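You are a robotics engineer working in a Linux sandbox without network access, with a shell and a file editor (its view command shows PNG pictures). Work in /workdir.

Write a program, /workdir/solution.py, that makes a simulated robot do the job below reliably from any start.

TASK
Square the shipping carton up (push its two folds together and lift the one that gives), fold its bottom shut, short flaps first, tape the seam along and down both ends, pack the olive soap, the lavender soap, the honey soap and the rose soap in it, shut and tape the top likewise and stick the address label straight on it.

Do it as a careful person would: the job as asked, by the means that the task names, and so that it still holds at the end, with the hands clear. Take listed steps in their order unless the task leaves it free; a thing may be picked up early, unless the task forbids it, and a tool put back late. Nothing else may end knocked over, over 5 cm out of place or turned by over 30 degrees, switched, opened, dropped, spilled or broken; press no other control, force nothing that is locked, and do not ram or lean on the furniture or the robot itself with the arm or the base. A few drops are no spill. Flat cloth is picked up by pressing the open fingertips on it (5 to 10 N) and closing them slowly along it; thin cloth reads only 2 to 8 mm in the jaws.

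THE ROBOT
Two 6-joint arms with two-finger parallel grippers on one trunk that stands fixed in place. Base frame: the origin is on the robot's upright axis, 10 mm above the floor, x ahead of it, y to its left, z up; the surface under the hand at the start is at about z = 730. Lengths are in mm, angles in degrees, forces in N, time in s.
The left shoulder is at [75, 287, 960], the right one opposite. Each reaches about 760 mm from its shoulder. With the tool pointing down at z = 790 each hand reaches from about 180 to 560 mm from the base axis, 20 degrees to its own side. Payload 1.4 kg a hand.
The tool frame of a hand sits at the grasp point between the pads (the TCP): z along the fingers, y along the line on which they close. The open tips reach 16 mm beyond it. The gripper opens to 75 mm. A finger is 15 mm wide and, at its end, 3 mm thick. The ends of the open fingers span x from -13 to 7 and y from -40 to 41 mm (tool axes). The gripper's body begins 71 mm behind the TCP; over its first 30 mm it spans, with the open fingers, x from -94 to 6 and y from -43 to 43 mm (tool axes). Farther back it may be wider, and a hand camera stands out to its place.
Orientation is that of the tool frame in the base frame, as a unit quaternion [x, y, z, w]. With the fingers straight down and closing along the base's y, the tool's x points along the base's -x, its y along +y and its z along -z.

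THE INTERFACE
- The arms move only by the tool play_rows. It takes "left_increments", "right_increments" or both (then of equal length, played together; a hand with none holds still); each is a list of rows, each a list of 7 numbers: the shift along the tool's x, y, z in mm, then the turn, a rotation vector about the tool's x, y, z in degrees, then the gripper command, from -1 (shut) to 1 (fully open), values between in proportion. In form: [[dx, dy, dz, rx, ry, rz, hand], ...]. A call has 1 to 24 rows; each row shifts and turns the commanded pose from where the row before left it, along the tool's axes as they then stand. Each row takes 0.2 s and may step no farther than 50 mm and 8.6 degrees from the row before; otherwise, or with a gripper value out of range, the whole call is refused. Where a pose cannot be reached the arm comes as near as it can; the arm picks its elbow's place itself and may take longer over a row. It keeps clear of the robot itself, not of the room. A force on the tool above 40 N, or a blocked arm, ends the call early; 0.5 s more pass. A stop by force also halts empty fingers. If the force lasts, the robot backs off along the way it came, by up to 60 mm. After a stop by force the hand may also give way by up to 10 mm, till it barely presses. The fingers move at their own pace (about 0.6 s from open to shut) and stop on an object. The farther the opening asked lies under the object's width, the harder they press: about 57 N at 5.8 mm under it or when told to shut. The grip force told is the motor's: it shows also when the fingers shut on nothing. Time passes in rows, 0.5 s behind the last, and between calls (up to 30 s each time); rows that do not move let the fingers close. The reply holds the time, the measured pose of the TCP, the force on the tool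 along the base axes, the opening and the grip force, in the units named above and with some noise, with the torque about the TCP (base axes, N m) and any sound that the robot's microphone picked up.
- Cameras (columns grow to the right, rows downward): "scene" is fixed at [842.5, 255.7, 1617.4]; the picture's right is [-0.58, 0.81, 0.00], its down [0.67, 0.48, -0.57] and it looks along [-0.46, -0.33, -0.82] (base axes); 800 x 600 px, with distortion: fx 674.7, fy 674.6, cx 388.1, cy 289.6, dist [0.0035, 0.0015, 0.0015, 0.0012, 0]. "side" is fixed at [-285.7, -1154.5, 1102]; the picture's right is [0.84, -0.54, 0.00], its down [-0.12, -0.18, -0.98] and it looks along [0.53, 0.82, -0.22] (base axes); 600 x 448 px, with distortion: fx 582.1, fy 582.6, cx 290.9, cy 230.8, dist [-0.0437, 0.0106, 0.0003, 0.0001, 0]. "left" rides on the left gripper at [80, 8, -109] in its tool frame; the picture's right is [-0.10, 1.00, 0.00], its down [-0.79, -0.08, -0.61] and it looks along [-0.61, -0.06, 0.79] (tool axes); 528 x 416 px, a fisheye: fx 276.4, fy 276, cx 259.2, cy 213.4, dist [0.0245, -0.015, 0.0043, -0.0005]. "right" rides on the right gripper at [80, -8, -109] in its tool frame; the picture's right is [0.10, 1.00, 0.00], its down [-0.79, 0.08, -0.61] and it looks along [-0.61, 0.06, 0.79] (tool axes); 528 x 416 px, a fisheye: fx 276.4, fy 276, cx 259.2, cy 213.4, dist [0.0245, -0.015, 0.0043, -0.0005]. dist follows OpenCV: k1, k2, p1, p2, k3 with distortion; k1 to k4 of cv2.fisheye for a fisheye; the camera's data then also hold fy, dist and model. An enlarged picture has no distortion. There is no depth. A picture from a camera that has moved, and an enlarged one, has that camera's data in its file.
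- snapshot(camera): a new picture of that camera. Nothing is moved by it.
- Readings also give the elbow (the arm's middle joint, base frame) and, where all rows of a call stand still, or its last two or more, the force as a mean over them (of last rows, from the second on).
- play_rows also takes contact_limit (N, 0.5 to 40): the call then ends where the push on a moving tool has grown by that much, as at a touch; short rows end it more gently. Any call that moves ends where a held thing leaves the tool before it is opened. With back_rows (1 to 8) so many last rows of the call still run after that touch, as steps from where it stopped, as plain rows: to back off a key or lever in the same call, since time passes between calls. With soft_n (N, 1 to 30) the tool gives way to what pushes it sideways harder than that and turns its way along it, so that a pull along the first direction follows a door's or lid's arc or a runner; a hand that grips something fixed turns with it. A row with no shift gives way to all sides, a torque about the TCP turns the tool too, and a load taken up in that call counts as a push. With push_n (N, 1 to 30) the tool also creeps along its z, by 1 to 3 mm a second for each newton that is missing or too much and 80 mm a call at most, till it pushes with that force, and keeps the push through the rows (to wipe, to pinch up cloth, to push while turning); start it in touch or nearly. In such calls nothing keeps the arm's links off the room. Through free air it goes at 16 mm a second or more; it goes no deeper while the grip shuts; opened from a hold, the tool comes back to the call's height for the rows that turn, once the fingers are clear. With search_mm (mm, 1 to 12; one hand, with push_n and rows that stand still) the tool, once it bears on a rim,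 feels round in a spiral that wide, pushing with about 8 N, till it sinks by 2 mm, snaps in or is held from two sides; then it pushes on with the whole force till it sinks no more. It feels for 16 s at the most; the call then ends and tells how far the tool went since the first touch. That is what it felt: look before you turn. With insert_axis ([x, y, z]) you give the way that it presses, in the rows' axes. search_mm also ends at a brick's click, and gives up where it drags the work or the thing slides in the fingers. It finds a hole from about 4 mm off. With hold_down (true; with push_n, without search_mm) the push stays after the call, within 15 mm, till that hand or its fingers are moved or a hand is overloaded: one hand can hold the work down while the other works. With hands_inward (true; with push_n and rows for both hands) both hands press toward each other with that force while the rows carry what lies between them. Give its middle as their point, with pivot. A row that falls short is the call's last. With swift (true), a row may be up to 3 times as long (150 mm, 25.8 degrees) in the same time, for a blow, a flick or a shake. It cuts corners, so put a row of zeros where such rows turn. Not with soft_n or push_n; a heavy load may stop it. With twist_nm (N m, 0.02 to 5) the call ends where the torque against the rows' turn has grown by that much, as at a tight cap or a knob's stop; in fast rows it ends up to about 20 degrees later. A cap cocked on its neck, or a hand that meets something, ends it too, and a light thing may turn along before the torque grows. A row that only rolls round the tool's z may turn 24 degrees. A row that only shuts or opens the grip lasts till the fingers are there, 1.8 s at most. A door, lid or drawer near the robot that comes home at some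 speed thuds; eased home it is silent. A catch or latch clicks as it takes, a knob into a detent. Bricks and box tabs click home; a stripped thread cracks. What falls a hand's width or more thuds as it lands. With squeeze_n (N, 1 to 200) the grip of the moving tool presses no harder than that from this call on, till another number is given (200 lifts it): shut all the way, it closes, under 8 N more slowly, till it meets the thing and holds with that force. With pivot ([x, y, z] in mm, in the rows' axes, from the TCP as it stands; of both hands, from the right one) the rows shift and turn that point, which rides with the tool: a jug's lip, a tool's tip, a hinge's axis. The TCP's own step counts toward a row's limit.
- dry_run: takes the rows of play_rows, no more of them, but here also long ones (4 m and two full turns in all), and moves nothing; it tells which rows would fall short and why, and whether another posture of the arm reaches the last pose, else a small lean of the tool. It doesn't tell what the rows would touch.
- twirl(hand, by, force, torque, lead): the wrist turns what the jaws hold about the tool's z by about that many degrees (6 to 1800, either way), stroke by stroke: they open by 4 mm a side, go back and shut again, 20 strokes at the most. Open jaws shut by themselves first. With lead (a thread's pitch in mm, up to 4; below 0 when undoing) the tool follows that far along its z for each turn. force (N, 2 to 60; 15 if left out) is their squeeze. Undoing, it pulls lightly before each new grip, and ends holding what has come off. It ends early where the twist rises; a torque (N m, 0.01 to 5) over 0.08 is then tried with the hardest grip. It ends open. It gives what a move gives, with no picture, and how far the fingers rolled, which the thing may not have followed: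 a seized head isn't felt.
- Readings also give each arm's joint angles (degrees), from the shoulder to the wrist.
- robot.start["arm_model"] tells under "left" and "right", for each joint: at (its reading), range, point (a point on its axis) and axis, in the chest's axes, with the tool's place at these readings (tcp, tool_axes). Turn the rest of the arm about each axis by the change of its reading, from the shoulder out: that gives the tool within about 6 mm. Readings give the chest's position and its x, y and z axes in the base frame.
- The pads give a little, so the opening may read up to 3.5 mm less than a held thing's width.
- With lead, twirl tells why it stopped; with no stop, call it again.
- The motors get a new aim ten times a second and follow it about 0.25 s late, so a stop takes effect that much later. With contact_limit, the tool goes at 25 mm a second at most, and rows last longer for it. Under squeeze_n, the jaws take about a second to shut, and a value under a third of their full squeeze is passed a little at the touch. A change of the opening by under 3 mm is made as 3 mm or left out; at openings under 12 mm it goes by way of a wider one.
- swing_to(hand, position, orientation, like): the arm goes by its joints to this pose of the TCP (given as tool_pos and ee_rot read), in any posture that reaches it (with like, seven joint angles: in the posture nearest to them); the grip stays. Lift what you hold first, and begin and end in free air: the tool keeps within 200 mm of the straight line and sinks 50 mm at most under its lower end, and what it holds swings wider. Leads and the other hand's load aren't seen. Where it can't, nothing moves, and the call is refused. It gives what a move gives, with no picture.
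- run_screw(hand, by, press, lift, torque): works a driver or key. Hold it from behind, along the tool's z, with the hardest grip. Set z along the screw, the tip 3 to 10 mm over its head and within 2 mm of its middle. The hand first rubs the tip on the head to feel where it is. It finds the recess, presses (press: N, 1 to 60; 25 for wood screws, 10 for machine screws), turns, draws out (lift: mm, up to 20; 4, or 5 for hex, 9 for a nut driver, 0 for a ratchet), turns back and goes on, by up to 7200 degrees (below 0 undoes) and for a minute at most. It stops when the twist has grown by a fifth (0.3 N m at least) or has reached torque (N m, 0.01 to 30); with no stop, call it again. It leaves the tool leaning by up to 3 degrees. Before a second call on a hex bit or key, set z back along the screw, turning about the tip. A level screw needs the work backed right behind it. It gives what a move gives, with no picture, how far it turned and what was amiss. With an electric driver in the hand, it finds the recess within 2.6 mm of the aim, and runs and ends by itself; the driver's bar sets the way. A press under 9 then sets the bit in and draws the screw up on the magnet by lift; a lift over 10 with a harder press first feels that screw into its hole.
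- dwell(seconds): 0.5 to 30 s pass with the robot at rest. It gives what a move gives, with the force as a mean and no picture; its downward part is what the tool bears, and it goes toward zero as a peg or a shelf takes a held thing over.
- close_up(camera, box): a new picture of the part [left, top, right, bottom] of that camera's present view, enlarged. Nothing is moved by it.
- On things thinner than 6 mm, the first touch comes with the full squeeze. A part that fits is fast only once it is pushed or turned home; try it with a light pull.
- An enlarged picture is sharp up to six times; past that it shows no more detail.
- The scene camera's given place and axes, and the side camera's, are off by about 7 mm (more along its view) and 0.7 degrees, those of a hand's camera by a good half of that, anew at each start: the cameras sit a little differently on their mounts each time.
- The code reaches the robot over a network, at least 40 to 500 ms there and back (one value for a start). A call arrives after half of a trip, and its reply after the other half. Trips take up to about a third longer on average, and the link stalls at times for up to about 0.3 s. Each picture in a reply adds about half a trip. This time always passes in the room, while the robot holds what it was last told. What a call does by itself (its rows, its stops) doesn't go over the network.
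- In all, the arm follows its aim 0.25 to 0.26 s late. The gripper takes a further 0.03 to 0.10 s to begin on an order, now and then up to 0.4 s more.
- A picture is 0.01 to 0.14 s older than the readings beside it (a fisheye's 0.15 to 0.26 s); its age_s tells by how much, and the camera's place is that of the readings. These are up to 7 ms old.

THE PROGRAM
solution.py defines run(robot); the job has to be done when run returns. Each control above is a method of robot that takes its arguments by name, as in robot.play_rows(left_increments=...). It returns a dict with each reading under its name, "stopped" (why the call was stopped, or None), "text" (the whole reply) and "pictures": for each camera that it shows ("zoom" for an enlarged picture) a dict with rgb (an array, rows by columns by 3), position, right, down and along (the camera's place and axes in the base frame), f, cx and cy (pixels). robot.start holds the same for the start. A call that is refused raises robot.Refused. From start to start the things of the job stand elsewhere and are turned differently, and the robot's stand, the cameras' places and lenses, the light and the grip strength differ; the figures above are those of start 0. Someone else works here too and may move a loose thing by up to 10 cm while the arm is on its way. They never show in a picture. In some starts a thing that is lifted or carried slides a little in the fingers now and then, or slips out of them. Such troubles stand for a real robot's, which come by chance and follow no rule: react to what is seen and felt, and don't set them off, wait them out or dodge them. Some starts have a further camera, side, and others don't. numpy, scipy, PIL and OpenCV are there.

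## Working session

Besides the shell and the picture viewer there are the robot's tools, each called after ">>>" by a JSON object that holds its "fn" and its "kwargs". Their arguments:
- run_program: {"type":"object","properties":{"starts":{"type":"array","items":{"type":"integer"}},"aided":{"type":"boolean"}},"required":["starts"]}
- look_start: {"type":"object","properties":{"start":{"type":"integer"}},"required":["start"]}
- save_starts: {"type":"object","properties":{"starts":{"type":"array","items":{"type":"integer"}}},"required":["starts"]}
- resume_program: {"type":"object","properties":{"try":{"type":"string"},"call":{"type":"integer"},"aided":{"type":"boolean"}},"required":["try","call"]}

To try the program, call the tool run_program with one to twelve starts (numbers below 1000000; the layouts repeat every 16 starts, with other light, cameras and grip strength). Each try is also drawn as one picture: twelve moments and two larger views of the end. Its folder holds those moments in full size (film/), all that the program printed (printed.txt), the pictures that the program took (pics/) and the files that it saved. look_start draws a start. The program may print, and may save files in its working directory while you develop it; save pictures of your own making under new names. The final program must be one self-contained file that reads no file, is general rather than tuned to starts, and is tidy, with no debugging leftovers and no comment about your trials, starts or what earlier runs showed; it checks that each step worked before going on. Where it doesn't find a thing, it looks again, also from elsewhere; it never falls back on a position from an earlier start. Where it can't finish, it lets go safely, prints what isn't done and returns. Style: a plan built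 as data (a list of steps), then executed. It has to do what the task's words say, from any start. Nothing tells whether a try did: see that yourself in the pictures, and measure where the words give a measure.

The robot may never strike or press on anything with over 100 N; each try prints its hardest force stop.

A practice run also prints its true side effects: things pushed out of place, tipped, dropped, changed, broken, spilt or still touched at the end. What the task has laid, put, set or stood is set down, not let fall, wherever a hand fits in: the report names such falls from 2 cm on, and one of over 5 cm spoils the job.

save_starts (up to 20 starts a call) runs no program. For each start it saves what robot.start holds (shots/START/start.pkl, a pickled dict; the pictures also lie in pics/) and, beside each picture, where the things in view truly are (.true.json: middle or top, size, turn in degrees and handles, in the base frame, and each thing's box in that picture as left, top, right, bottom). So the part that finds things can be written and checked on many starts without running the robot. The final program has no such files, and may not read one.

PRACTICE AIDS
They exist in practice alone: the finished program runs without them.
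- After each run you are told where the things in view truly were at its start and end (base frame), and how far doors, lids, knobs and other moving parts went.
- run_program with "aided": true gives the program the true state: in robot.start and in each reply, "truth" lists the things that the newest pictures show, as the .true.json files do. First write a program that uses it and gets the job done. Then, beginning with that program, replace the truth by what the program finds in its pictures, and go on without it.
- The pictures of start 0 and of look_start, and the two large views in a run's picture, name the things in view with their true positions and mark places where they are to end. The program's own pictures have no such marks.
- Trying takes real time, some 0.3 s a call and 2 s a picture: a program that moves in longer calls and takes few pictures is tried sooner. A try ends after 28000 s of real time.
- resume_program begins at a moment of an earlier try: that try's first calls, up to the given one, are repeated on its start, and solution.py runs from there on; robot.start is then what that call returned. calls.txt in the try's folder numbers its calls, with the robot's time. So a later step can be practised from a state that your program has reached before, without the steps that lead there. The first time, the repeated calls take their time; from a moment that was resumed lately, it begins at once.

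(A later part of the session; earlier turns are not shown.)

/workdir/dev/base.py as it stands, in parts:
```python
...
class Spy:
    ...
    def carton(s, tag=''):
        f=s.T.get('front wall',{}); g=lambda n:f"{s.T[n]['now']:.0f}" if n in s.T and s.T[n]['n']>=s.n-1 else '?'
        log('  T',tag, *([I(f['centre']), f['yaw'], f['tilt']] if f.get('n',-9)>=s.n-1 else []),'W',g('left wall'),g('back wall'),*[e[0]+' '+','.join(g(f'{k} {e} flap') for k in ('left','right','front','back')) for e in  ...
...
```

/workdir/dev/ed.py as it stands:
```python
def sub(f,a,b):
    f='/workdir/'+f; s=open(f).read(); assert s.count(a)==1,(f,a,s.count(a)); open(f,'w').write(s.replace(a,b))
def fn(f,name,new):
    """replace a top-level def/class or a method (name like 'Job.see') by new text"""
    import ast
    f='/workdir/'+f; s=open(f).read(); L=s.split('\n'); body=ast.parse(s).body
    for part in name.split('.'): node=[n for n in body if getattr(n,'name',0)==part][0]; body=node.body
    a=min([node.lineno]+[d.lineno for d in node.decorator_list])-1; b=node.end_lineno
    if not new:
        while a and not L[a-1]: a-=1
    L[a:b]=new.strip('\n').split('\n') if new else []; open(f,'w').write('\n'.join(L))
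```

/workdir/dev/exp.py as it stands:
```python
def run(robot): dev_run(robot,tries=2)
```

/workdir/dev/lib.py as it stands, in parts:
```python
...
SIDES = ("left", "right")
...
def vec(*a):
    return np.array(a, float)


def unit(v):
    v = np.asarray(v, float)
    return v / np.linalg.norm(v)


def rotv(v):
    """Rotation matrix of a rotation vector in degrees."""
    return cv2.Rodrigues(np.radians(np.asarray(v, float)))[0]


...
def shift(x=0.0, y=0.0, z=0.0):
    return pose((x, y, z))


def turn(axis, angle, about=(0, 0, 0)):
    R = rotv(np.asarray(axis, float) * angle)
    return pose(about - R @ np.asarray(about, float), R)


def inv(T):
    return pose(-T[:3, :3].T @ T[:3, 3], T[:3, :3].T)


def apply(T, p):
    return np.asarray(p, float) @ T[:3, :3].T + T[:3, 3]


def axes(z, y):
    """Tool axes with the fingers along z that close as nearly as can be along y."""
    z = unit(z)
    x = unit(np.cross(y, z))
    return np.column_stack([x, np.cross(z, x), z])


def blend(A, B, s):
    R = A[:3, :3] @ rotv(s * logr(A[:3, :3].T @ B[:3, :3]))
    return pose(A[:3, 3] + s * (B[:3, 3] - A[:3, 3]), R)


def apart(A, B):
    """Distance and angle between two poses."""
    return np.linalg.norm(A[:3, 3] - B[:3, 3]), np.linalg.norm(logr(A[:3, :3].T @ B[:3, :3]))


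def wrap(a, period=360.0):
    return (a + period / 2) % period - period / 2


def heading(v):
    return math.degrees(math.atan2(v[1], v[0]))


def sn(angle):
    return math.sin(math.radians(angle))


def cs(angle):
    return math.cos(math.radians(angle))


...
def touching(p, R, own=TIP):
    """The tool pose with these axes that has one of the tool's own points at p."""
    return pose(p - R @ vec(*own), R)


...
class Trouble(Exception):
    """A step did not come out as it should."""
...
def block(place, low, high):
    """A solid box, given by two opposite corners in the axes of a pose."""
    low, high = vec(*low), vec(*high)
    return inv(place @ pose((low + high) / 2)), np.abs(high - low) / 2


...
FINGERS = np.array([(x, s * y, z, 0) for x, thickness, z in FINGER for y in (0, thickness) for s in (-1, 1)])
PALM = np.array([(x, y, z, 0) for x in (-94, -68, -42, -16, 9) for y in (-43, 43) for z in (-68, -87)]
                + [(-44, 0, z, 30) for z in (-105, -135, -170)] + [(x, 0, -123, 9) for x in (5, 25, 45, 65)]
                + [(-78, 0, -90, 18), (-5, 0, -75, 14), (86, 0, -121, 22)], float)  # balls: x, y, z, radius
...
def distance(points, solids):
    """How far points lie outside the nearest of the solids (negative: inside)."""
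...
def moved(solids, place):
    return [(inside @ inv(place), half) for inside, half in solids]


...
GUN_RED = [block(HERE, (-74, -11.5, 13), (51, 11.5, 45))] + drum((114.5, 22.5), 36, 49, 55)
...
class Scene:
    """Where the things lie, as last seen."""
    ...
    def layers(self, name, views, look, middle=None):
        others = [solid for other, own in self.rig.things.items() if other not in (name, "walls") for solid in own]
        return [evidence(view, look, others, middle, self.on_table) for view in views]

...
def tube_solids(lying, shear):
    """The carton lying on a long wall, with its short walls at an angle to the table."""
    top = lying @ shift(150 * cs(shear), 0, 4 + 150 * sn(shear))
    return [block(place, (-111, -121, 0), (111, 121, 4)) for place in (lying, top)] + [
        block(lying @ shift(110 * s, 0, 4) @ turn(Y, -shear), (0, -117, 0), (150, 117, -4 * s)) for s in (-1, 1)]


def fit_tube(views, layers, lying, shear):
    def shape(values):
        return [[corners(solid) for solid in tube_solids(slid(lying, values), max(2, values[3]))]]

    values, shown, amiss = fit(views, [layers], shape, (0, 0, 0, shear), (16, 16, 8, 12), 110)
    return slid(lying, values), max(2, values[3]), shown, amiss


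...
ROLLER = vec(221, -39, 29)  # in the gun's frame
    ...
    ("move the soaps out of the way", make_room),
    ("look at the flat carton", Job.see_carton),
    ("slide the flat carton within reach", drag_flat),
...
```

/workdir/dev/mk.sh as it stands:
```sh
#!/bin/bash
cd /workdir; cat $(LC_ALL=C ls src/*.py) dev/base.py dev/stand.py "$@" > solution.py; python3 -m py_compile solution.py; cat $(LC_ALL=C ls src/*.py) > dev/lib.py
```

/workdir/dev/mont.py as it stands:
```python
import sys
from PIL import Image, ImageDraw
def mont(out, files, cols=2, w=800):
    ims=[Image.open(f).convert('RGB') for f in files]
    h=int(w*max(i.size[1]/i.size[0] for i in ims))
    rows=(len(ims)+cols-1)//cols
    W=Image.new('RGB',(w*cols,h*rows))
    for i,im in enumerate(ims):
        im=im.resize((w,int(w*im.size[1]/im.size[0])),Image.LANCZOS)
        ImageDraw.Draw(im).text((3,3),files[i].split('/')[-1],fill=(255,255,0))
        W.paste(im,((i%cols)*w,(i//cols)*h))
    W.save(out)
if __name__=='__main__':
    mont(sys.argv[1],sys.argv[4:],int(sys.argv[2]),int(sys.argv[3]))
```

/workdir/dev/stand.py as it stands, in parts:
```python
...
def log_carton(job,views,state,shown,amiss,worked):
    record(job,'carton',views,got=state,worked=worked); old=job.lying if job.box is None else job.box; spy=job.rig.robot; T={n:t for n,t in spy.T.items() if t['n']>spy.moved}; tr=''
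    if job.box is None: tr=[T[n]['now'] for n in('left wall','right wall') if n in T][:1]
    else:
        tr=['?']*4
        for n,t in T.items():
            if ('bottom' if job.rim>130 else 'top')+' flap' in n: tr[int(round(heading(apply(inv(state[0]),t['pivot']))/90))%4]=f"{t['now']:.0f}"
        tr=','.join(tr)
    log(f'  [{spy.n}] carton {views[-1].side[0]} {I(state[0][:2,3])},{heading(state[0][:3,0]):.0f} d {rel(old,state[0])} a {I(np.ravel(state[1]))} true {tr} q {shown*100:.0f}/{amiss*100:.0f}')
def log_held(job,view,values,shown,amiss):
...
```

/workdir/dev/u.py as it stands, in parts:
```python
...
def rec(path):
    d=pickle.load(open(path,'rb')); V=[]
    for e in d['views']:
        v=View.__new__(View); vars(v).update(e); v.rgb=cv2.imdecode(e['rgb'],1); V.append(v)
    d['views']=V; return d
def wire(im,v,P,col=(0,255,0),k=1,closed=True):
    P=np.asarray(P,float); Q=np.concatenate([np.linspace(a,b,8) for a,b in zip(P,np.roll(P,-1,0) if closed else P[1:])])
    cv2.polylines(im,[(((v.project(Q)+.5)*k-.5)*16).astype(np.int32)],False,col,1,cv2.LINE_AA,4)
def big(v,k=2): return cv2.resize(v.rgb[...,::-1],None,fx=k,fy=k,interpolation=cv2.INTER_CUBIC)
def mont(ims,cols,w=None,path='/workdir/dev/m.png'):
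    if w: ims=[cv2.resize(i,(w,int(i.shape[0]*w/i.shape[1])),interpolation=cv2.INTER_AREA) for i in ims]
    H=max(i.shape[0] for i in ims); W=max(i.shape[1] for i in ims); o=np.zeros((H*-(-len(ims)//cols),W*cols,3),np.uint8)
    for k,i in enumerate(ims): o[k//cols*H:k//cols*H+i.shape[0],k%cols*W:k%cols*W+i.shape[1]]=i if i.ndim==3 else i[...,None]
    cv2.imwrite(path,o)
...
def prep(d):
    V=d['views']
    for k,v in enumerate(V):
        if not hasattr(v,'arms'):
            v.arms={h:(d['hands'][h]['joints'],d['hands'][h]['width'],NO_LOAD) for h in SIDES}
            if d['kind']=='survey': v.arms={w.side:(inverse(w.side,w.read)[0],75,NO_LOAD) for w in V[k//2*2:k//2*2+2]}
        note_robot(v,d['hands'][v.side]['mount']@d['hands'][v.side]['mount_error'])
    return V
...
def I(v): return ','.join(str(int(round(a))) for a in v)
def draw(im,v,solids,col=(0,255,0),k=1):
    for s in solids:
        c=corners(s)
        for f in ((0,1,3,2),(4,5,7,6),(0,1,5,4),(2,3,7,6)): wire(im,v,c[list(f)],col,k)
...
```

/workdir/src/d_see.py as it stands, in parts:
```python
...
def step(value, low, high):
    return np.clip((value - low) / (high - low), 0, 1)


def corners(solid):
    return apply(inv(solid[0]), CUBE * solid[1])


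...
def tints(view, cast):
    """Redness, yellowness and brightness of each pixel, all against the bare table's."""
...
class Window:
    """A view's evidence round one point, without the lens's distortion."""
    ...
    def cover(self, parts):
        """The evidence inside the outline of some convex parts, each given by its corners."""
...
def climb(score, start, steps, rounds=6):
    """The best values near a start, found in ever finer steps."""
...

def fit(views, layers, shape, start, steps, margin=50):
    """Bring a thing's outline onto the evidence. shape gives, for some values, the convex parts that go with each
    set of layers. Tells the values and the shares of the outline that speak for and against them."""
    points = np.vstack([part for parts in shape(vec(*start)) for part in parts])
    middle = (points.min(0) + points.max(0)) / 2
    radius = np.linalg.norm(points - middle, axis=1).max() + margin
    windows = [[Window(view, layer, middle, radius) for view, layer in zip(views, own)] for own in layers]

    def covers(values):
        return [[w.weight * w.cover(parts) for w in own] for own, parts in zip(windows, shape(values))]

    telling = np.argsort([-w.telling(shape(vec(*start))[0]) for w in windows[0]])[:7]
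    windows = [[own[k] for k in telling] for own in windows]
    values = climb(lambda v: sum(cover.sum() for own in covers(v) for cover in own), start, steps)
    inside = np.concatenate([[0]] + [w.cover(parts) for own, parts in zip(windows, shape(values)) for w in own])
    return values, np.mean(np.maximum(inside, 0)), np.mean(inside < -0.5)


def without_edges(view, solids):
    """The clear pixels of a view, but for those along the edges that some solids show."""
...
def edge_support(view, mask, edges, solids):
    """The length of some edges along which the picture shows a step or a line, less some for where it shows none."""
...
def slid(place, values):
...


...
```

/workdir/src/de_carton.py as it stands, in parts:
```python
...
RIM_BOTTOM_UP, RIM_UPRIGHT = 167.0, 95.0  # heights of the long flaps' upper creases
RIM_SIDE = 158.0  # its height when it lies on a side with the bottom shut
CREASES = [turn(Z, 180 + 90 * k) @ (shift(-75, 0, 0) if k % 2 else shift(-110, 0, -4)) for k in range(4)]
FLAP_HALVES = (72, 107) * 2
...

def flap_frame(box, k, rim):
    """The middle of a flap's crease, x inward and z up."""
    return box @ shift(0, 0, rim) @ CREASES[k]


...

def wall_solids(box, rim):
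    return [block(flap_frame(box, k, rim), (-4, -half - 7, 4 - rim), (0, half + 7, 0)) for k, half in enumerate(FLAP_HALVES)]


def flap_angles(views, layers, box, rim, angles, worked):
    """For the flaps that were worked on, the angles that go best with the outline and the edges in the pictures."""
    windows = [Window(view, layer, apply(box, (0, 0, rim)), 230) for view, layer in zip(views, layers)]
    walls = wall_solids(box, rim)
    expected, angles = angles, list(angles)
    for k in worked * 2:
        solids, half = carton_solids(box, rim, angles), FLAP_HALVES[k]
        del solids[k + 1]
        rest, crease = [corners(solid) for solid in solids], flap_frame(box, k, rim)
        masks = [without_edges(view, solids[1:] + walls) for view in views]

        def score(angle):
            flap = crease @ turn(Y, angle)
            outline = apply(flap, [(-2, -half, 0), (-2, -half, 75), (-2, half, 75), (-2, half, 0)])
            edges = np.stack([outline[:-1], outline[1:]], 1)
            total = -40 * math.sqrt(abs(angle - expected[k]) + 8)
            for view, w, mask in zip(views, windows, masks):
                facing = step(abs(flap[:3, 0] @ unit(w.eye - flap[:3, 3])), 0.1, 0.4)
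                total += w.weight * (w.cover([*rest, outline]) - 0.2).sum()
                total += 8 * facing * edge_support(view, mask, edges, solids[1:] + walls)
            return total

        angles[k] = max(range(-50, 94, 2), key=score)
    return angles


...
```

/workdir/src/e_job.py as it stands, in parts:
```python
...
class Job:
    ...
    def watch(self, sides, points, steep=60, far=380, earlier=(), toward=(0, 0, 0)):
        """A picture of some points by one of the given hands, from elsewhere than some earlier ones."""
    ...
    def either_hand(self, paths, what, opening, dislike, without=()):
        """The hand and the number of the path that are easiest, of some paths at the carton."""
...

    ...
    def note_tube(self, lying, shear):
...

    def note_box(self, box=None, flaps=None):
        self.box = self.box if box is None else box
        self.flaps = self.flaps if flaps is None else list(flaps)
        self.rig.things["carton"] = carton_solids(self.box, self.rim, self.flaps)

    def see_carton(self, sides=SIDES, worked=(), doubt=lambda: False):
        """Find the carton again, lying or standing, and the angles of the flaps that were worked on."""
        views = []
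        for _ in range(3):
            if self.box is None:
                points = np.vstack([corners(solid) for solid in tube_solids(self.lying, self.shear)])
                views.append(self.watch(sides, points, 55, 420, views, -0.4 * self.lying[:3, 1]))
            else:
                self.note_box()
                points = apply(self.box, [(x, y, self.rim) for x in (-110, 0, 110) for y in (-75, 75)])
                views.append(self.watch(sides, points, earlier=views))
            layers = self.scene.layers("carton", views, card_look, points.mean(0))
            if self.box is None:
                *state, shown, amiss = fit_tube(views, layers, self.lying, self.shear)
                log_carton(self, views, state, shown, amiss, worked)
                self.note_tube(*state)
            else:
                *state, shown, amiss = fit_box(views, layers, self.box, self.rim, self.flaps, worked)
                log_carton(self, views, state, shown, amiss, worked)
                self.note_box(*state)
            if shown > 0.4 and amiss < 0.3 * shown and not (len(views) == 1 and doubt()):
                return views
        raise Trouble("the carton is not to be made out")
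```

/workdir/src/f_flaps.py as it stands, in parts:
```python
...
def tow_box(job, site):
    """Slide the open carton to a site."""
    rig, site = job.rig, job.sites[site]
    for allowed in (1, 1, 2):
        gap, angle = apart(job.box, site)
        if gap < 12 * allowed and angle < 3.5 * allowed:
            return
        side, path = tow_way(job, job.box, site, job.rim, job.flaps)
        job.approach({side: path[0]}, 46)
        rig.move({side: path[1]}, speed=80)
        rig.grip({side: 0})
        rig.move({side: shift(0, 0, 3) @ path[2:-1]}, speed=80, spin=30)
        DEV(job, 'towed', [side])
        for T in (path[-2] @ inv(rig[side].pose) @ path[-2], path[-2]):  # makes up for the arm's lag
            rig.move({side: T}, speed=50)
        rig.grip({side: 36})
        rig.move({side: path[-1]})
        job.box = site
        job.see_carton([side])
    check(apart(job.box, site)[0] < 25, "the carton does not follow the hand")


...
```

```bash
cd /workdir && cat > /tmp/e.py <<'E'
import sys; sys.path.insert(0,'dev')
from ed import *
f='src/de_carton.py'
fn(f,'flap_frame','''
def flap_frame(box, k, rim, shear=90):
    """The middle of a flap's crease, x inward and z up."""
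    askew = shift(75 - 75 * sn(shear), 75 * cs(shear), 0) if k % 2 else turn(Z, shear - 90)
    return box @ shift(0, 0, rim) @ CREASES[k] @ askew
''')
fn(f,'carton_solids','''
def flap_solids(box, rim, angles, shear=90):
    return [block(flap_frame(box, k, rim, shear) @ turn(Y, angle), (-4, -half, 0), (0, half, 75))
            for k, (angle, half) in enumerate(zip(angles, FLAP_HALVES))]


def wall_solids(box, rim, shear=90):
    return [block(flap_frame(box, k, rim, shear), (-4, -half - 7, 4 - rim), (0, half + 7, 0)) for k, half in enumerate(FLAP_HALVES)]


def carton_solids(box, rim, angles, shear=90):
    """The room that the carton takes up: its body, then its flaps."""
    if rim == RIM_SIDE:
        return [block(box, (-114, -85, 0), (114, 85, rim))]
    return [block(box, (-114, -79, 0), (114, 79, rim))] + flap_solids(box, rim, angles, shear)


def card_solids(box, rim, angles, shear):
    """The card that it is made of; standing on its top flaps, it lets the table show through."""
    if rim != RIM_BOTTOM_UP:
        return carton_solids(box, rim, angles)
    return wall_solids(box, rim, shear) + flap_solids(box, rim, angles, shear)
''')
s=open(f).read()
a=s.rindex('def wall_solids'); b=s.index('def flap_angles'); open(f,'w').write(s[:a]+s[b:])
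fn(f,'flap_angles','''
def flap_angles(views, layers, box, rim, angles, shear, worked):
    """For the flaps that were worked on, the angles that go best with the outline and the edges in the pictures."""
    windows = [Window(view, layer, apply(box, (0, 0, rim)), 230) for view, layer in zip(views, layers)]
    expected, angles = angles, list(angles)
    for k in worked * 2:
        half, crease = FLAP_HALVES[k], flap_frame(box, k, rim, shear)
        solids = wall_solids(box, rim, shear) + flap_solids(box, rim, angles, shear)
        rest = [corners(solid) for solid in card_solids(box, rim, angles, shear)]
        del solids[k - 4], rest[k - 4]
        masks = [without_edges(view, solids) for view in views]

        def score(angle):
            flap = crease @ turn(Y, angle)
            outline = apply(flap, [(-2, -half, 0), (-2, -half, 75), (-2, half, 75), (-2, half, 0)])
            edges = np.stack([outline[:-1], outline[1:]], 1)
            total = -40 * math.sqrt(abs(angle - expected[k]) + 8)
            for view, w, mask in zip(views, windows, masks):
                facing = step(abs(flap[:3, 0] @ unit(w.eye - flap[:3, 3])), 0.1, 0.4)
                total += w.weight * (w.cover([*rest, outline]) - 0.2).sum()
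                total += 8 * facing * edge_support(view, mask, edges, solids)
            return total

        angles[k] = max(range(-50, 94, 2), key=score)
    return angles
''')
fn(f,'fit_box','''
def fit_box(views, layers, box, rim, angles, shear, worked):
    """The standing carton's pose, flaps and shear near the given ones, and the shares of its outline for and against them."""
    def state(values):
        return slid(box, values), rim, angles + free @ values[4:], shear + loose * values[3]

    def shape(values):
        return [[corners(solid) for solid in card_solids(*state(values))]]

    loose = rim == RIM_BOTTOM_UP and angles[3] < 35
    for steps in (16, 4):
        angles = np.where(np.abs(angles) < 12, 0, angles)
        free = np.eye(4)[:, np.abs(angles) < 35]
        count = free.shape[1]
        values, shown, amiss = fit(views, [layers], shape, np.zeros(4 + count), steps * vec(1, 1, *[0.5] * (2 + count)), 100,
                                   vec(0, 0, 0, 5, *[60] * count))
        box, _, angles, shear = state(values)
        angles = flap_angles(views, layers, box, rim, angles, shear, worked)
    return box, angles, shear, shown, amiss
''')
f='src/d_see.py'
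sub(f,'def fit(views, layers, shape, start, steps, margin=50):','def fit(views, layers, shape, start, steps, margin=50, stiffness=0.0):')
sub(f,'''    values = climb(lambda v: sum(cover.sum() for own in covers(v) for cover in own), start, steps)''',
'''    values = climb(lambda v: sum(cover.sum() for own in covers(v) for cover in own) - np.abs(stiffness * (v - start)).sum(),
                   start, steps)''')
f='src/e_job.py'
sub(f,'fit_box(views, layers, self.box, self.rim, self.flaps, worked)','fit_box(views, layers, self.box, self.rim, self.flaps, self.shear, worked)')
fn(f,'Job.note_box','''
    def note_box(self, box=None, flaps=None, shear=None):
        self.box = self.box if box is None else box
        self.flaps = self.flaps if flaps is None else list(flaps)
        self.shear = shear or self.shear
        self.rig.things["carton"] = carton_solids(self.box, self.rim, self.flaps, self.shear)
''')
sub('dev/stand.py',"        tr=','.join(tr)\n","        tr=','.join(tr)+f' sh {state[2]:.0f}/'+''.join([f\"{T[n]['now']:.0f}\" for n in('left wall','right wall') if n in T][:1])\n")
E
python3 /tmp/e.py && dev/mk.sh dev/exp.py && cat > dev/t4.py <<'E'
import sys; sys.path.insert(0,'/workdir/dev')
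from u import *
from multiprocessing import Pool
cv2.setNumThreads(1)
def scene_of(d):
    st=d['state']; S=Scene(types.SimpleNamespace(table=d['table'],things=d['things'])); vars(S).update(st['scene']); V=prep(d)
    for v in V: v.tints=tints(v,S.casts[v.side])
    return S,V,st
def one(f):
    d=rec(f); t0=time.time(); st=d['state']
    if st['box'] is None: return
    S,V,st=scene_of(d); T=d['T']
    L=S.layers('carton',V,card_look,apply(st['box'],(0,0,st['rim'])))
    tr=[None]*4
    for n,t in T.items():
        if ('bottom' if st['rim']>130 else 'top')+' flap' in n: tr[int(round(heading(apply(inv(d['got'][0]),t['pivot']))/90))%4]=t
    ex=[a if k in d['worked'] or tr[k] is None or tr[k]['now']>12 else 0 for k,a in enumerate(st['flaps'])] if OLD else st['flaps']
    B,A,sh,a,b=fit_box(V,L,st['box'],st['rim'],ex,st['shear'],list(d['worked']))
    im=big(V[-1],1); draw(im,V[-1],card_solids(B,st['rim'],A,sh))
    e=''
    if tr[1] and tr[3]: e=I(B[:2,3]-(vec(*tr[1]['pivot'])+tr[3]['pivot'])[:2]/2)+f",{wrap(heading(B[:3,0])-heading(tr[1]['axis']),180):.0f}"
    return f"{f[14:17]}_{f.split('start')[1].split('/')[0]} {f[-14:-11]} n{len(V)} e {e} a {I(A)} / {I([t['now'] if t else -99 for t in tr])} sh {sh:.0f}/{[round(T[n]['now']) for n in('left wall','right wall') if n in T][:1]} q {a*100:.0f}/{b*100:.0f} {time.time()-t0:.1f}s",im[:330,64:464]
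OLD=1
if __name__=='__main__':
    with Pool(2) as p: R=[r for r in p.map(one,sorted(f for g in sys.argv[1:] for f in glob.glob(f'/workdir/runs/{g}/rec*carton.pkl')),1) if r]
    for r in R: print(r[0])
    mont([r[1] for r in R][-12:],4)
E
python3 dev/t4.py '048*' '051*'
```

```text
048_10 186 n1 e  a 0,-3,0,-3 / 0,1,0,-99 sh 117/[67] q 77/10 0.7s
048_7 142 n1 e -1,-6,-1 a 0,4,0,14 / 0,1,0,0 sh 85/[84] q 76/2 0.6s
048_7 145 n2 e -2,-6,-1 a 0,4,1,15 / 0,1,0,0 sh 84/[84] q 78/3 1.0s
048_7 162 n1 e -3,-12,-1 a 3,1,-4,2 / 0,1,0,1 sh 86/[86] q 75/2 0.8s
051_10 187 n1 e 5,-5,-0 a 1,2,0,1 / 0,1,0,0 sh 84/[83] q 81/4 0.7s
051_10 203 n1 e 6,-4,-0 a 0,2,0,1 / 0,1,0,2 sh 82/[83] q 68/4 0.7s
051_10 207 n2 e 6,-4,-1 a 1,2,0,1 / 0,1,0,2 sh 83/[83] q 75/3 1.0s
051_10 220 n1 e 6,0,-0 a 74,1,1,0 / 76,-2,0,1 sh 88/[87] q 71/2 0.8s
051_10 233 n1 e 7,-1,0 a 70,2,80,-1 / 76,-2,76,1 sh 86/[88] q 81/2 0.9s
051_10 250 n1 e 6,-2,-0 a 90,0,90,90 / 90,-1,90,90 sh 86/[89] q 70/2 0.4s
051_10 262 n1 e 7,-4,0 a 88,54,88,50 / 88,50,88,53 sh 86/[89] q 73/5 0.9s
051_10 317 n1 e 6,-2,-0 a 90,90,90,90 / 90,90,90,90 sh 86/[89] q 86/2 0.4s
051_10 376 n1 e 6,-3,-1 a 90,90,90,90 / 90,90,90,90 sh 86/[89] q 86/2 0.3s
051_11 160 n1 e 11,-1,0 a 0,1,0,0 / 0,0,0,0 sh 84/[84] q 84/3 0.8s
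051_11 176 n1 e 11,-1,-0 a 0,0,-2,2 / 0,0,0,1 sh 73/[72] q 84/3 0.8s
051_11 191 n1 e 12,-1,1 a 0,0,-2,0 / 0,0,-1,0 sh 65/[67] q 86/3 0.7s
051_11 206 n1 e 15,2,-0 a 0,3,0,0 / 0,0,-1,5 sh 64/[68] q 87/4 0.6s
051_11 209 n2 e 12,2,1 a 1,2,-2,3 / 0,0,-1,5 sh 66/[68] q 79/3 1.0s
```

```bash
cd /workdir && python3 dev/t4.py '048*' >/dev/null; sed -n '/^#6/,$p' runs/048_start10/log.txt | cut -c1-200; python3 - <<'E'
import pickle
import sys; sys.path.insert(0,'/workdir/dev')
from u import *
d=rec('/workdir/runs/048_start10/rec_0186_carton.pkl')
for n,t in d['T'].items():
    if 'wall' in n: print(n,{k:t[k] for k in t if k in('centre','now','yaw','axis')})
E
```

```text
#6 [153] 233s square the carton
  [156] left hand out of reach, approached as far as the arm can: row 21 (row 21: the arm would meet the robot's body; short by 5.0 mm and 5.0 degrees)
  [159] left hand out of reach, approached as far as the arm can: row 3 (row 3: the arm would meet the robot's body; short by 13.0 mm and 3.0 degrees)
[162] bent |l 280,-176,754 e24,-28,37 12d F-1,2,14 M0,-12,4 w0.0 |r 394,-225,845 e-2,1,2 1d F0,0,2 M4,3,2 w0.0
  [170] carton l 408,-187,-88 d -14,8,4 a 83 true [81.4] q 83/2
#7 [171] 270s stand the carton bottom up
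[178] pinched |l 376,-147,972 e9,19,9 5d F-1,-1,0 M9,-13,2 w2.4
  [186] carton l 485,-217,-73 d 33,146,15 a 23,10,-12,47 true -0,1,-0,? q 77/8
#8 [187] 295s bring the carton before the hands
TROUBLE no hand has a clear way to a flap
left wall {'centre': [483.0, -70.0, 859.0], 'axis': [0.0, 0.0, 1.0], 'now': 67.0}
back wall {'centre': [550.0, -212.0, 859.0], 'axis': [0.0, 0.0, 1.0], 'now': 113.0}
right wall {'centre': [477.0, -294.0, 859.0], 'axis': [0.0, 0.0, 1.0], 'now': 67.0}
front wall {'centre': [410.0, -151.0, 859.0], 'yaw': -91.0}
```

View /workdir/dev/m.png

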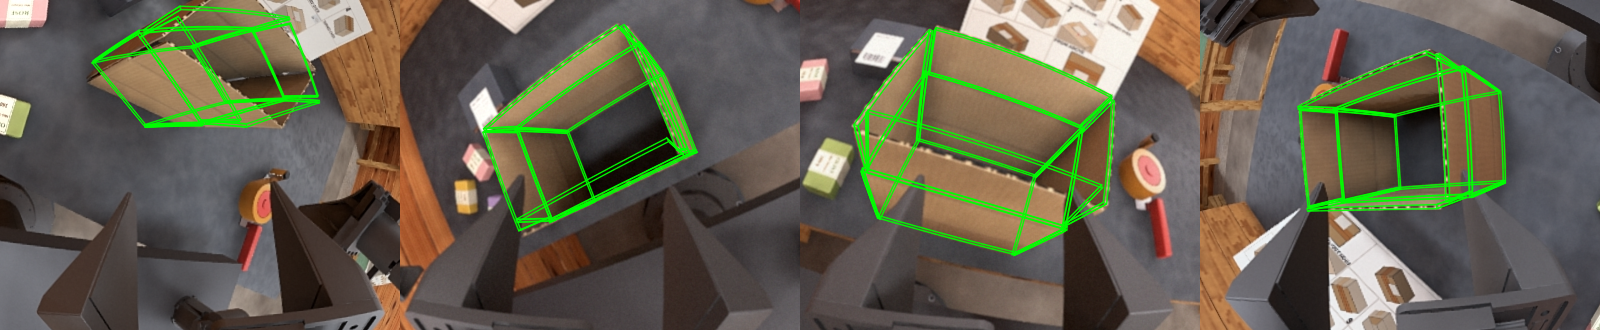

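```bash
cd /workdir && cat > /tmp/e.py <<'E'
import sys; sys.path.insert(0,'dev')
from ed import *
f='src/f_flaps.py'
fn(f,'astride','')
fn(f,'tow_way','''
def tow_way(job, start, end, rim, flaps=(0, 0, 0, 0), shear=90, without=()):
    """A hand and its way that take the open carton by a long flap from one place to another.

    While the bottom is open, the way ends in the direction in which the table's drag squares the carton."""
    solids, paths, dislike = carton_solids(start, rim, flaps, shear), [], []
    for k in (1, 3):
        first, last = flap_frame(start, k, rim, shear), flap_frame(end, k, rim, max(shear, 85))
        stops = [blend(first, last @ shift(0, 50 * (rim == RIM_BOTTOM_UP), 0), s) for s in np.linspace(0, 1, 4)]
        stops = np.array([shift(0, 0, 55) @ first, *stops, last, shift(0, 0, 55) @ last])
        for way, place, tilt in product((1, -1), (0, -35, 35), range(-45, 46, 15)):
            path = stops @ turn(Y, flaps[k]) @ touching(vec(-2, place, 48), rotv(X * tilt) @ axes(-Z, way * X))
            if (distance(apply(path[1], FINGERS[:, :3]), solids[1::2]).min() > 12
                    and (distance(apply(path[1], PALM[:, :3]), solids) - PALM[:, 3]).min() > 10):
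                paths.append(path)
                dislike.append((abs(place) + abs(tilt)) / 15)
    side, k = job.either_hand(paths, "a flap", 46, dislike, without)
    return side, paths[k]
''')
sub(f,"if gap < 12 * allowed and angle < 3.5 * allowed:","if gap < 12 * allowed and angle < 3.5 * allowed and job.shear > 82 - 3 * allowed:")
sub(f,"tow_way(job, job.box, site, job.rim, job.flaps)","tow_way(job, job.box, site, job.rim, job.flaps, job.shear)")
sub(f,"        job.box = site\n","        job.note_box(site, shear=max(job.shear, 85))\n")
f='src/e_job.py'
fn(f,'Job.see_carton','''
    def see_carton(self, sides=SIDES, worked=(), doubt=lambda: False):
        """Find the carton again, lying or standing, and the angles of the flaps that were worked on."""
        views = []
        for allowed in (0.12, 0.2, 0.3):
            before = self.lying if self.box is None else self.box
            if self.box is None:
                points = np.vstack([corners(solid) for solid in tube_solids(self.lying, self.shear)])
                views.append(self.watch(sides, points, 55, 420, views, -0.4 * self.lying[:3, 1]))
            else:
                self.note_box()
                points = apply(self.box, [(x, y, self.rim) for x in (-110, 0, 110) for y in (-75, 75)])
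                views.append(self.watch(sides, points, earlier=views))
            layers = self.scene.layers("carton", views, card_look, points.mean(0))
            if self.box is None:
                *state, shown, amiss = fit_tube(views, layers, self.lying, self.shear)
                log_carton(self, views, state, shown, amiss, worked)
                self.note_tube(*state)
            else:
                *state, shown, amiss = fit_box(views, layers, self.box, self.rim, self.flaps, self.shear, worked)
                log_carton(self, views, state, shown, amiss, worked)
                self.note_box(*state)
            surprise = vec(*apart(before, state[0])) @ (1, 2) > 60 or len(views) == 1 and doubt()
            if shown > 0.4 and amiss < allowed * shown and not surprise:
                return views
        raise Trouble("the carton is not to be made out")
''')
E
python3 /tmp/e.py; grep -n "tow_way\|astride" src/*.py; ls runs/051_start10/*roll*; python3 dev/mont.py dev/m.png 3 520 $(ls runs/051_start10/[0-9]*roll*.png | head -4) $(ls runs/043_start7/[0-9]*.png | tail -2)
```

```text
src/f_flaps.py:80:def tow_way(job, start, end, rim, flaps=(0, 0, 0, 0), shear=90, without=()):
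src/f_flaps.py:106:        side, path = tow_way(job, job.box, site, job.rim, job.flaps, job.shear)
src/k_site.py:93:            tow_way(job, start, end, RIM_UPRIGHT, without=SOAPS)
runs/051_start10/011_scene_roll.png
runs/051_start10/012_scene_roll.png
runs/051_start10/013_scene_roll.png
runs/051_start10/014_scene_roll.png
runs/051_start10/015_scene_roll.png
runs/051_start10/016_scene_roll.png
```

View /workdir/dev/m.png

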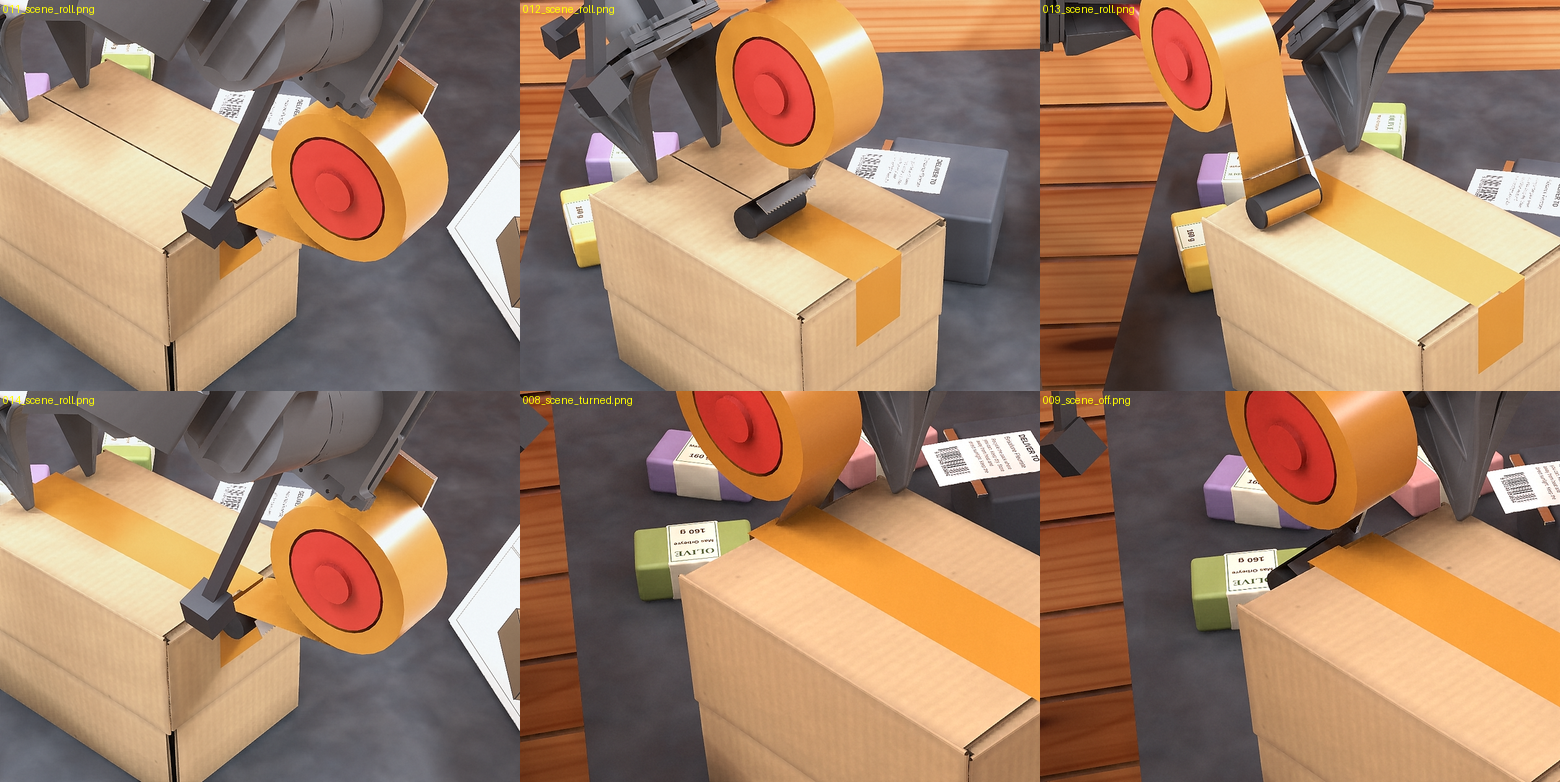

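```bash
cd /workdir && dev/mk.sh dev/exp.py && cat > dev/t6.py <<'E'
import sys; sys.path.insert(0,'/workdir/dev')
from u import *
ims=[]
def ring(im,v,G,c,r,z,col,k): wire(im,v,apply(G,[(c[0]+r*cs(a),c[1]+r*sn(a),z) for a in range(0,360,20)]),col,k)
for f in ['0271_gun','0267_gun','0275_held','0282_held']:
    d=rec(f'/workdir/runs/051_start10/rec_{f}.pkl'); V=prep(d); v=V[-1]; h=d['hands']['right']; k=2
    G=d['place'] if 'gun' in f else v.place@inv(h['mount']@h['mount_error'])@h['held']
    im=big(v,k); draw(im,v,moved(GUN_RED[:1],G),k=k)
    ring(im,v,G,(114.5,22.5),54,53,(0,255,0),k); ring(im,v,G,(114.5,22.5),36,54,(0,255,0),k)
    for z in (4,54): ring(im,v,G,ROLLER,12.5,z,(255,255,0),k)
    ims.append(im[:700]); print(d['T'].get('red tape gun'), I(G[:3,3]))
mont(ims,2,900)
E
python3 dev/t6.py | cut -c1-330
```

```text
{'name': 'red tape gun', 'centre': [271.0, -556.0, 766.0], 'size': [307.0, 125.0, 58.0], 'yaw': -4.0, 'tilt': 0, 'foot_top_z': [737.0, 795.0], 'handles': [[177.0, -567.0, 766.0]], 'n': 271} 192,-570,739
{'name': 'red tape gun', 'centre': [271.0, -556.0, 766.0], 'size': [307.0, 125.0, 58.0], 'yaw': -4.0, 'tilt': 0, 'foot_top_z': [737.0, 795.0], 'handles': [[177.0, -567.0, 766.0]], 'n': 267} 193,-568,739
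{'name': 'red tape gun', 'centre': [273.0, -554.0, 836.0], 'size': [307.0, 125.0, 58.0], 'yaw': -2.0, 'tilt': 1, 'foot_top_z': [804.0, 868.0], 'handles': [[179.0, -569.0, 834.0]], 'n': 275} 197,-571,809
{'name': 'red tape gun', 'centre': [554.0, -345.0, 984.0], 'size': [307.0, 125.0, 58.0], 'yaw': 117.0, 'tilt': 91, 'foot_top_z': [819.0, 1149.0], 'handles': [[555.0, -352.0, 1079.0]], 'n': 282} 580,-338,1065
```

View /workdir/dev/m.png

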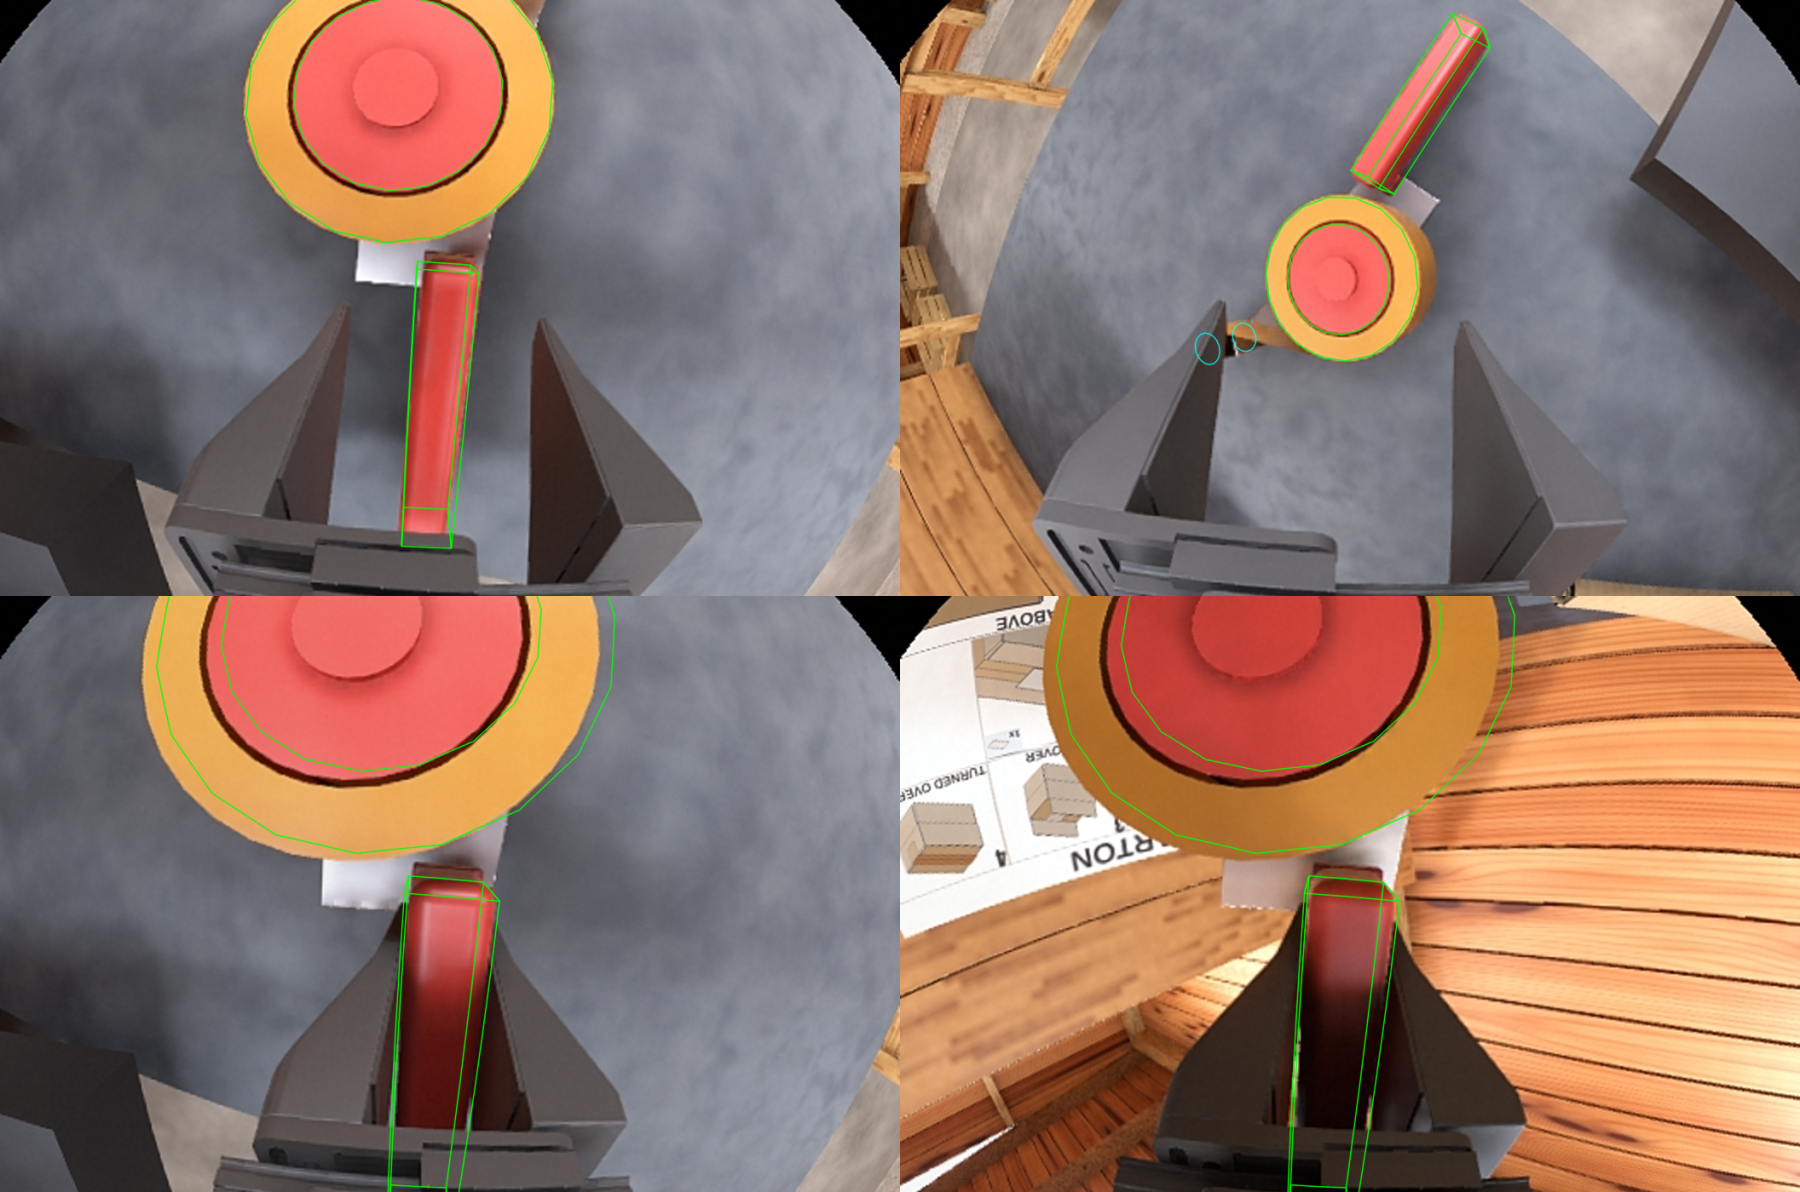

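```bash
cd /workdir && cat src/c_cal.py | sed -n '1,400p' | awk '/^def /{p=1} p' | sed -n '/^def finger/,$p' | head -170; grep -n "^def " src/c_cal.py
```

```text
23:def own_hand_mask(view, mount):
39:def features(view, mount):
47:def match(first, second):
58:def grid(xs, ys, z):
62:def peak(scores):
71:def table_matches(rig, views, height):
101:def stack_matches(pairs):
106:def ray_misses(places, others, matches, height):
118:def nudge(error):
122:def about_base(side, error):
126:def normal_equations(places, matches, height, scale):
145:def calibrate(rig, views):
192:def survey(rig):
```

```bash
cd /workdir && sed -n '1,22p;116,215p' src/c_cal.py; sed -n '/^def sag/,/^def lean/p' src/a_kin.py
```

```text
# ---------------------------------------------------------------- self-calibration

SURVEY_JOINTS = {
    "left": [(-20, -5, 75, 80, -25, -75), (-35, 0, 75, 75, -25, -110), (-25, 40, 75, 80, -20, -90),
             (-35, 0, 105, 70, 20, -75), (-30, -5, 140, 5, 25, -110), (-20, 20, 120, -10, -35, -85),
             (-20, 10, 120, 35, -55, -35), (-35, 40, 60, 80, 35, 15), (-30, 40, 70, 75, 20, 95),
             (-35, -5, 75, 75, 25, 110), (-25, 40, 65, 75, -35, 70), (-35, -5, 75, 80, -5, 35),
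             (-35, -5, 130, 30, 35, 30), (-35, -5, 145, -15, 10, 100)],
    "right": [(5, 25, 70, 75, -25, 70), (-25, -30, 105, 80, 5, 90), (25, -15, 130, 65, -35, 90),
              (-25, -20, 155, -5, 10, 100), (10, -25, 150, 10, 35, 95), (-35, 20, 120, 75, 55, 35),
              (20, -30, 145, 35, 25, 10), (20, 30, 90, 75, -15, -50), (35, 0, 140, 45, -65, -40),
              (-25, -25, 110, 75, -20, -100), (25, -35, 100, 70, -10, -105), (5, 20, 95, 65, 30, -90),
              (-35, -15, 130, 30, 10, -80), (15, -10, 155, -20, 5, -100)],
}
# An arm's errors, usual size and usual value: the joints' zeros, the camera's seat, the arm's own seat.
ERROR_SPREAD = vec(0.9, 0.6, 0.5, 1.8, 1.5, 2.2, 2.5, 2.5, 6.5, 0.3, 0.3, 0.3, 1.5, 1.5, 1.5, 0.2, 0.4, 0.01)
ERROR_MEAN = vec(0, 0.4, *[0] * 14, -0.67, 0)
PLAY_SPREAD = vec(0.14, 0.05, 0.05, 0.07, 0.08, 0.11)




def nudge(error):
    return pose(error[:3], rotv(error[3:]))


def about_base(side, error):
    return pose(ARM_BASE[side]) @ nudge(error) @ pose(-ARM_BASE[side])


def normal_equations(places, matches, height, scale):
    """Least squares for small moves of all cameras and of the table, with little weight on wide misses."""
    n = len(places)
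    normal, pull = np.zeros((6 * n + 1,) * 2), np.zeros(6 * n + 1)
    nudged = [places @ nudge(0.01 * d) for d in np.eye(6)]
    miss = ray_misses(places, places, matches, height)
    moved = [ray_misses(P, places, matches, height) for P in nudged] + [ray_misses(places, P, matches, height) for P in nudged]
    moved.append(miss if height is None else ray_misses(places, places, matches, height + 0.01))
    slopes = (np.stack(moved, axis=-1) - miss[..., None]) / 0.01
    weighted = 4 * slopes / (1 + (miss**2).sum(1) / scale**2)[:, None, None] ** (1 + (scale < 1))
    pair = matches[0] * n + matches[1]
    for p in np.unique(pair):
        own = np.r_[6 * (p // n) + np.arange(6), 6 * (p % n) + np.arange(6), 6 * n]
        w = weighted[pair == p].reshape(-1, 13).T
        normal[np.ix_(own, own)] += w @ slopes[pair == p].reshape(-1, 13)
        pull[own] += w @ miss[pair == p].ravel()
    return normal, pull


def calibrate(rig, views):
    """Find the arms' errors and the table's height that make all pictures agree. Tells by how many pixels they do."""
    n, height = len(views), rig.table
    found = [features(view, rig[view.side].mount) for view in views]
    pairs = [(i, j, *match(found[i], found[j])) for i in range(n) for j in range(i)]
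    anywhere = stack_matches([(i, j, a[::1 + len(a) // 60], b[::1 + len(a) // 60]) for i, j, a, b in pairs if len(a) > 4])
    joints = [inverse(view.side, view.read)[0] for view in views]
    joints = [q + sag(view.side, q) for view, q in zip(views, joints)]
    usual = np.r_[ERROR_MEAN, ERROR_MEAN, np.zeros(6 * n + 1)]
    prior = 1 / np.r_[ERROR_SPREAD, ERROR_SPREAD, np.tile(PLAY_SPREAD, n), 30]**2

    def place(k, e):
        side = views[k].side
        return about_base(side, e[12:]) @ forward(side, joints[k] + e[:6]) @ rig[side].mount @ nudge(e[6:12])

    def set_views(x):
        """Place the cameras; tells how they move with each unknown."""
        share = np.zeros((6 * n + 1, len(x)))
        share[-1, -1] = 1
        for k, view in enumerate(views):
            arm, play = 18 * SIDES.index(view.side) + np.arange(18), 36 + 6 * k + np.arange(6)
            errors = x[arm] + np.r_[x[play], np.zeros(12)]
            view.place = place(k, errors)
            moves = np.array([inv(view.place) @ place(k, errors + 0.01 * d) for d in np.eye(18)])
            slopes = np.c_[moves[:, :3, 3], logr(moves[:, :3, :3])].T / 0.01
            share[6 * k:6 * k + 6, arm], share[6 * k:6 * k + 6, play] = slopes, slopes[:, :6]
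        return share

    x = usual
    share = set_views(x)
    for stage, scales in enumerate(((20, 12, 8, 5, 3, 2, 1, 1), (6, 3, 1.5, 1), (1, 0.9, 0.8))):
        on_table = stack_matches(table_matches(rig, views, height + x[-1])) if stage else None
        for scale in scales:
            places = np.array([view.place for view in views])
            parts = [normal_equations(places, anywhere, None, scale)]
            parts += [normal_equations(places, on_table, height + x[-1], scale)] if stage else []
            normal, pull = map(sum, zip(*parts))
            x = x - np.linalg.solve(share.T @ normal @ share + np.diag(prior), share.T @ pull + prior * (x - usual))
            share = set_views(x)
    for side, errors in zip(SIDES, x[:36].reshape(2, 18)):
        ZERO_ERRORS[side] = errors[:6]
        rig[side].mount_error, rig[side].base_error = nudge(errors[6:12]), about_base(side, errors[12:])
        rig[side].pressing_at = None
    rig.table = height + x[-1]
    return np.median(np.abs(ray_misses(places, places, on_table, rig.table)))


def survey(rig):
    for side in SIDES:
        rig[side].mount = inv(rig[side].read) @ camera_pose(rig.robot.snapshot(camera=side)["pictures"][side])
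    views = []
    for both in zip(*SURVEY_JOINTS.values()):
        rig.swing({side: forward(side, q) for side, q in zip(SIDES, both)})
        rig.rest()
        for side in SIDES:
            view = rig.look(side)
            view.seat = inv(rig[side].read) @ view.read @ rig[side].mount
            views.append(view)
    for side in SIDES:
        own = [view for view in views if view.side == side]
        seats = np.array([view.seat for view in own])
        mount = pose(seats[:, :3, 3].mean(0), Rotation.from_matrix(seats[:, :3, :3]).mean().as_matrix())
        for view in own:
            view.read = view.read @ rig[side].mount @ inv(mount)
        rig[side].mount = mount
    return views, calibrate(rig, views)
def sag(side, q):
    """Degrees by which the joints yield to the arm's weight, unseen by the motors."""
    frames = chain(side, q)
    middles = np.array([apply(T, m) for T, m in zip(frames, LINK_MIDDLE)])
    torque = np.zeros(6)
    for j in range(6):
        arm = LINK_MASS[j:] @ (middles[j:] - frames[j][:3, 3])
        torque[j] = 9.81e-3 * vec(-arm[1], arm[0], 0) @ frames[j][:3, :3] @ JOINT_AXES[j]
    return JOINT_GIVE * torque + JOINT_PLAY * np.tanh(torque / 0.03)


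JOINT_STIFFNESS = vec(260, 200, 280, 8.5, 9, 8)


def lean(side, T, loads):
```

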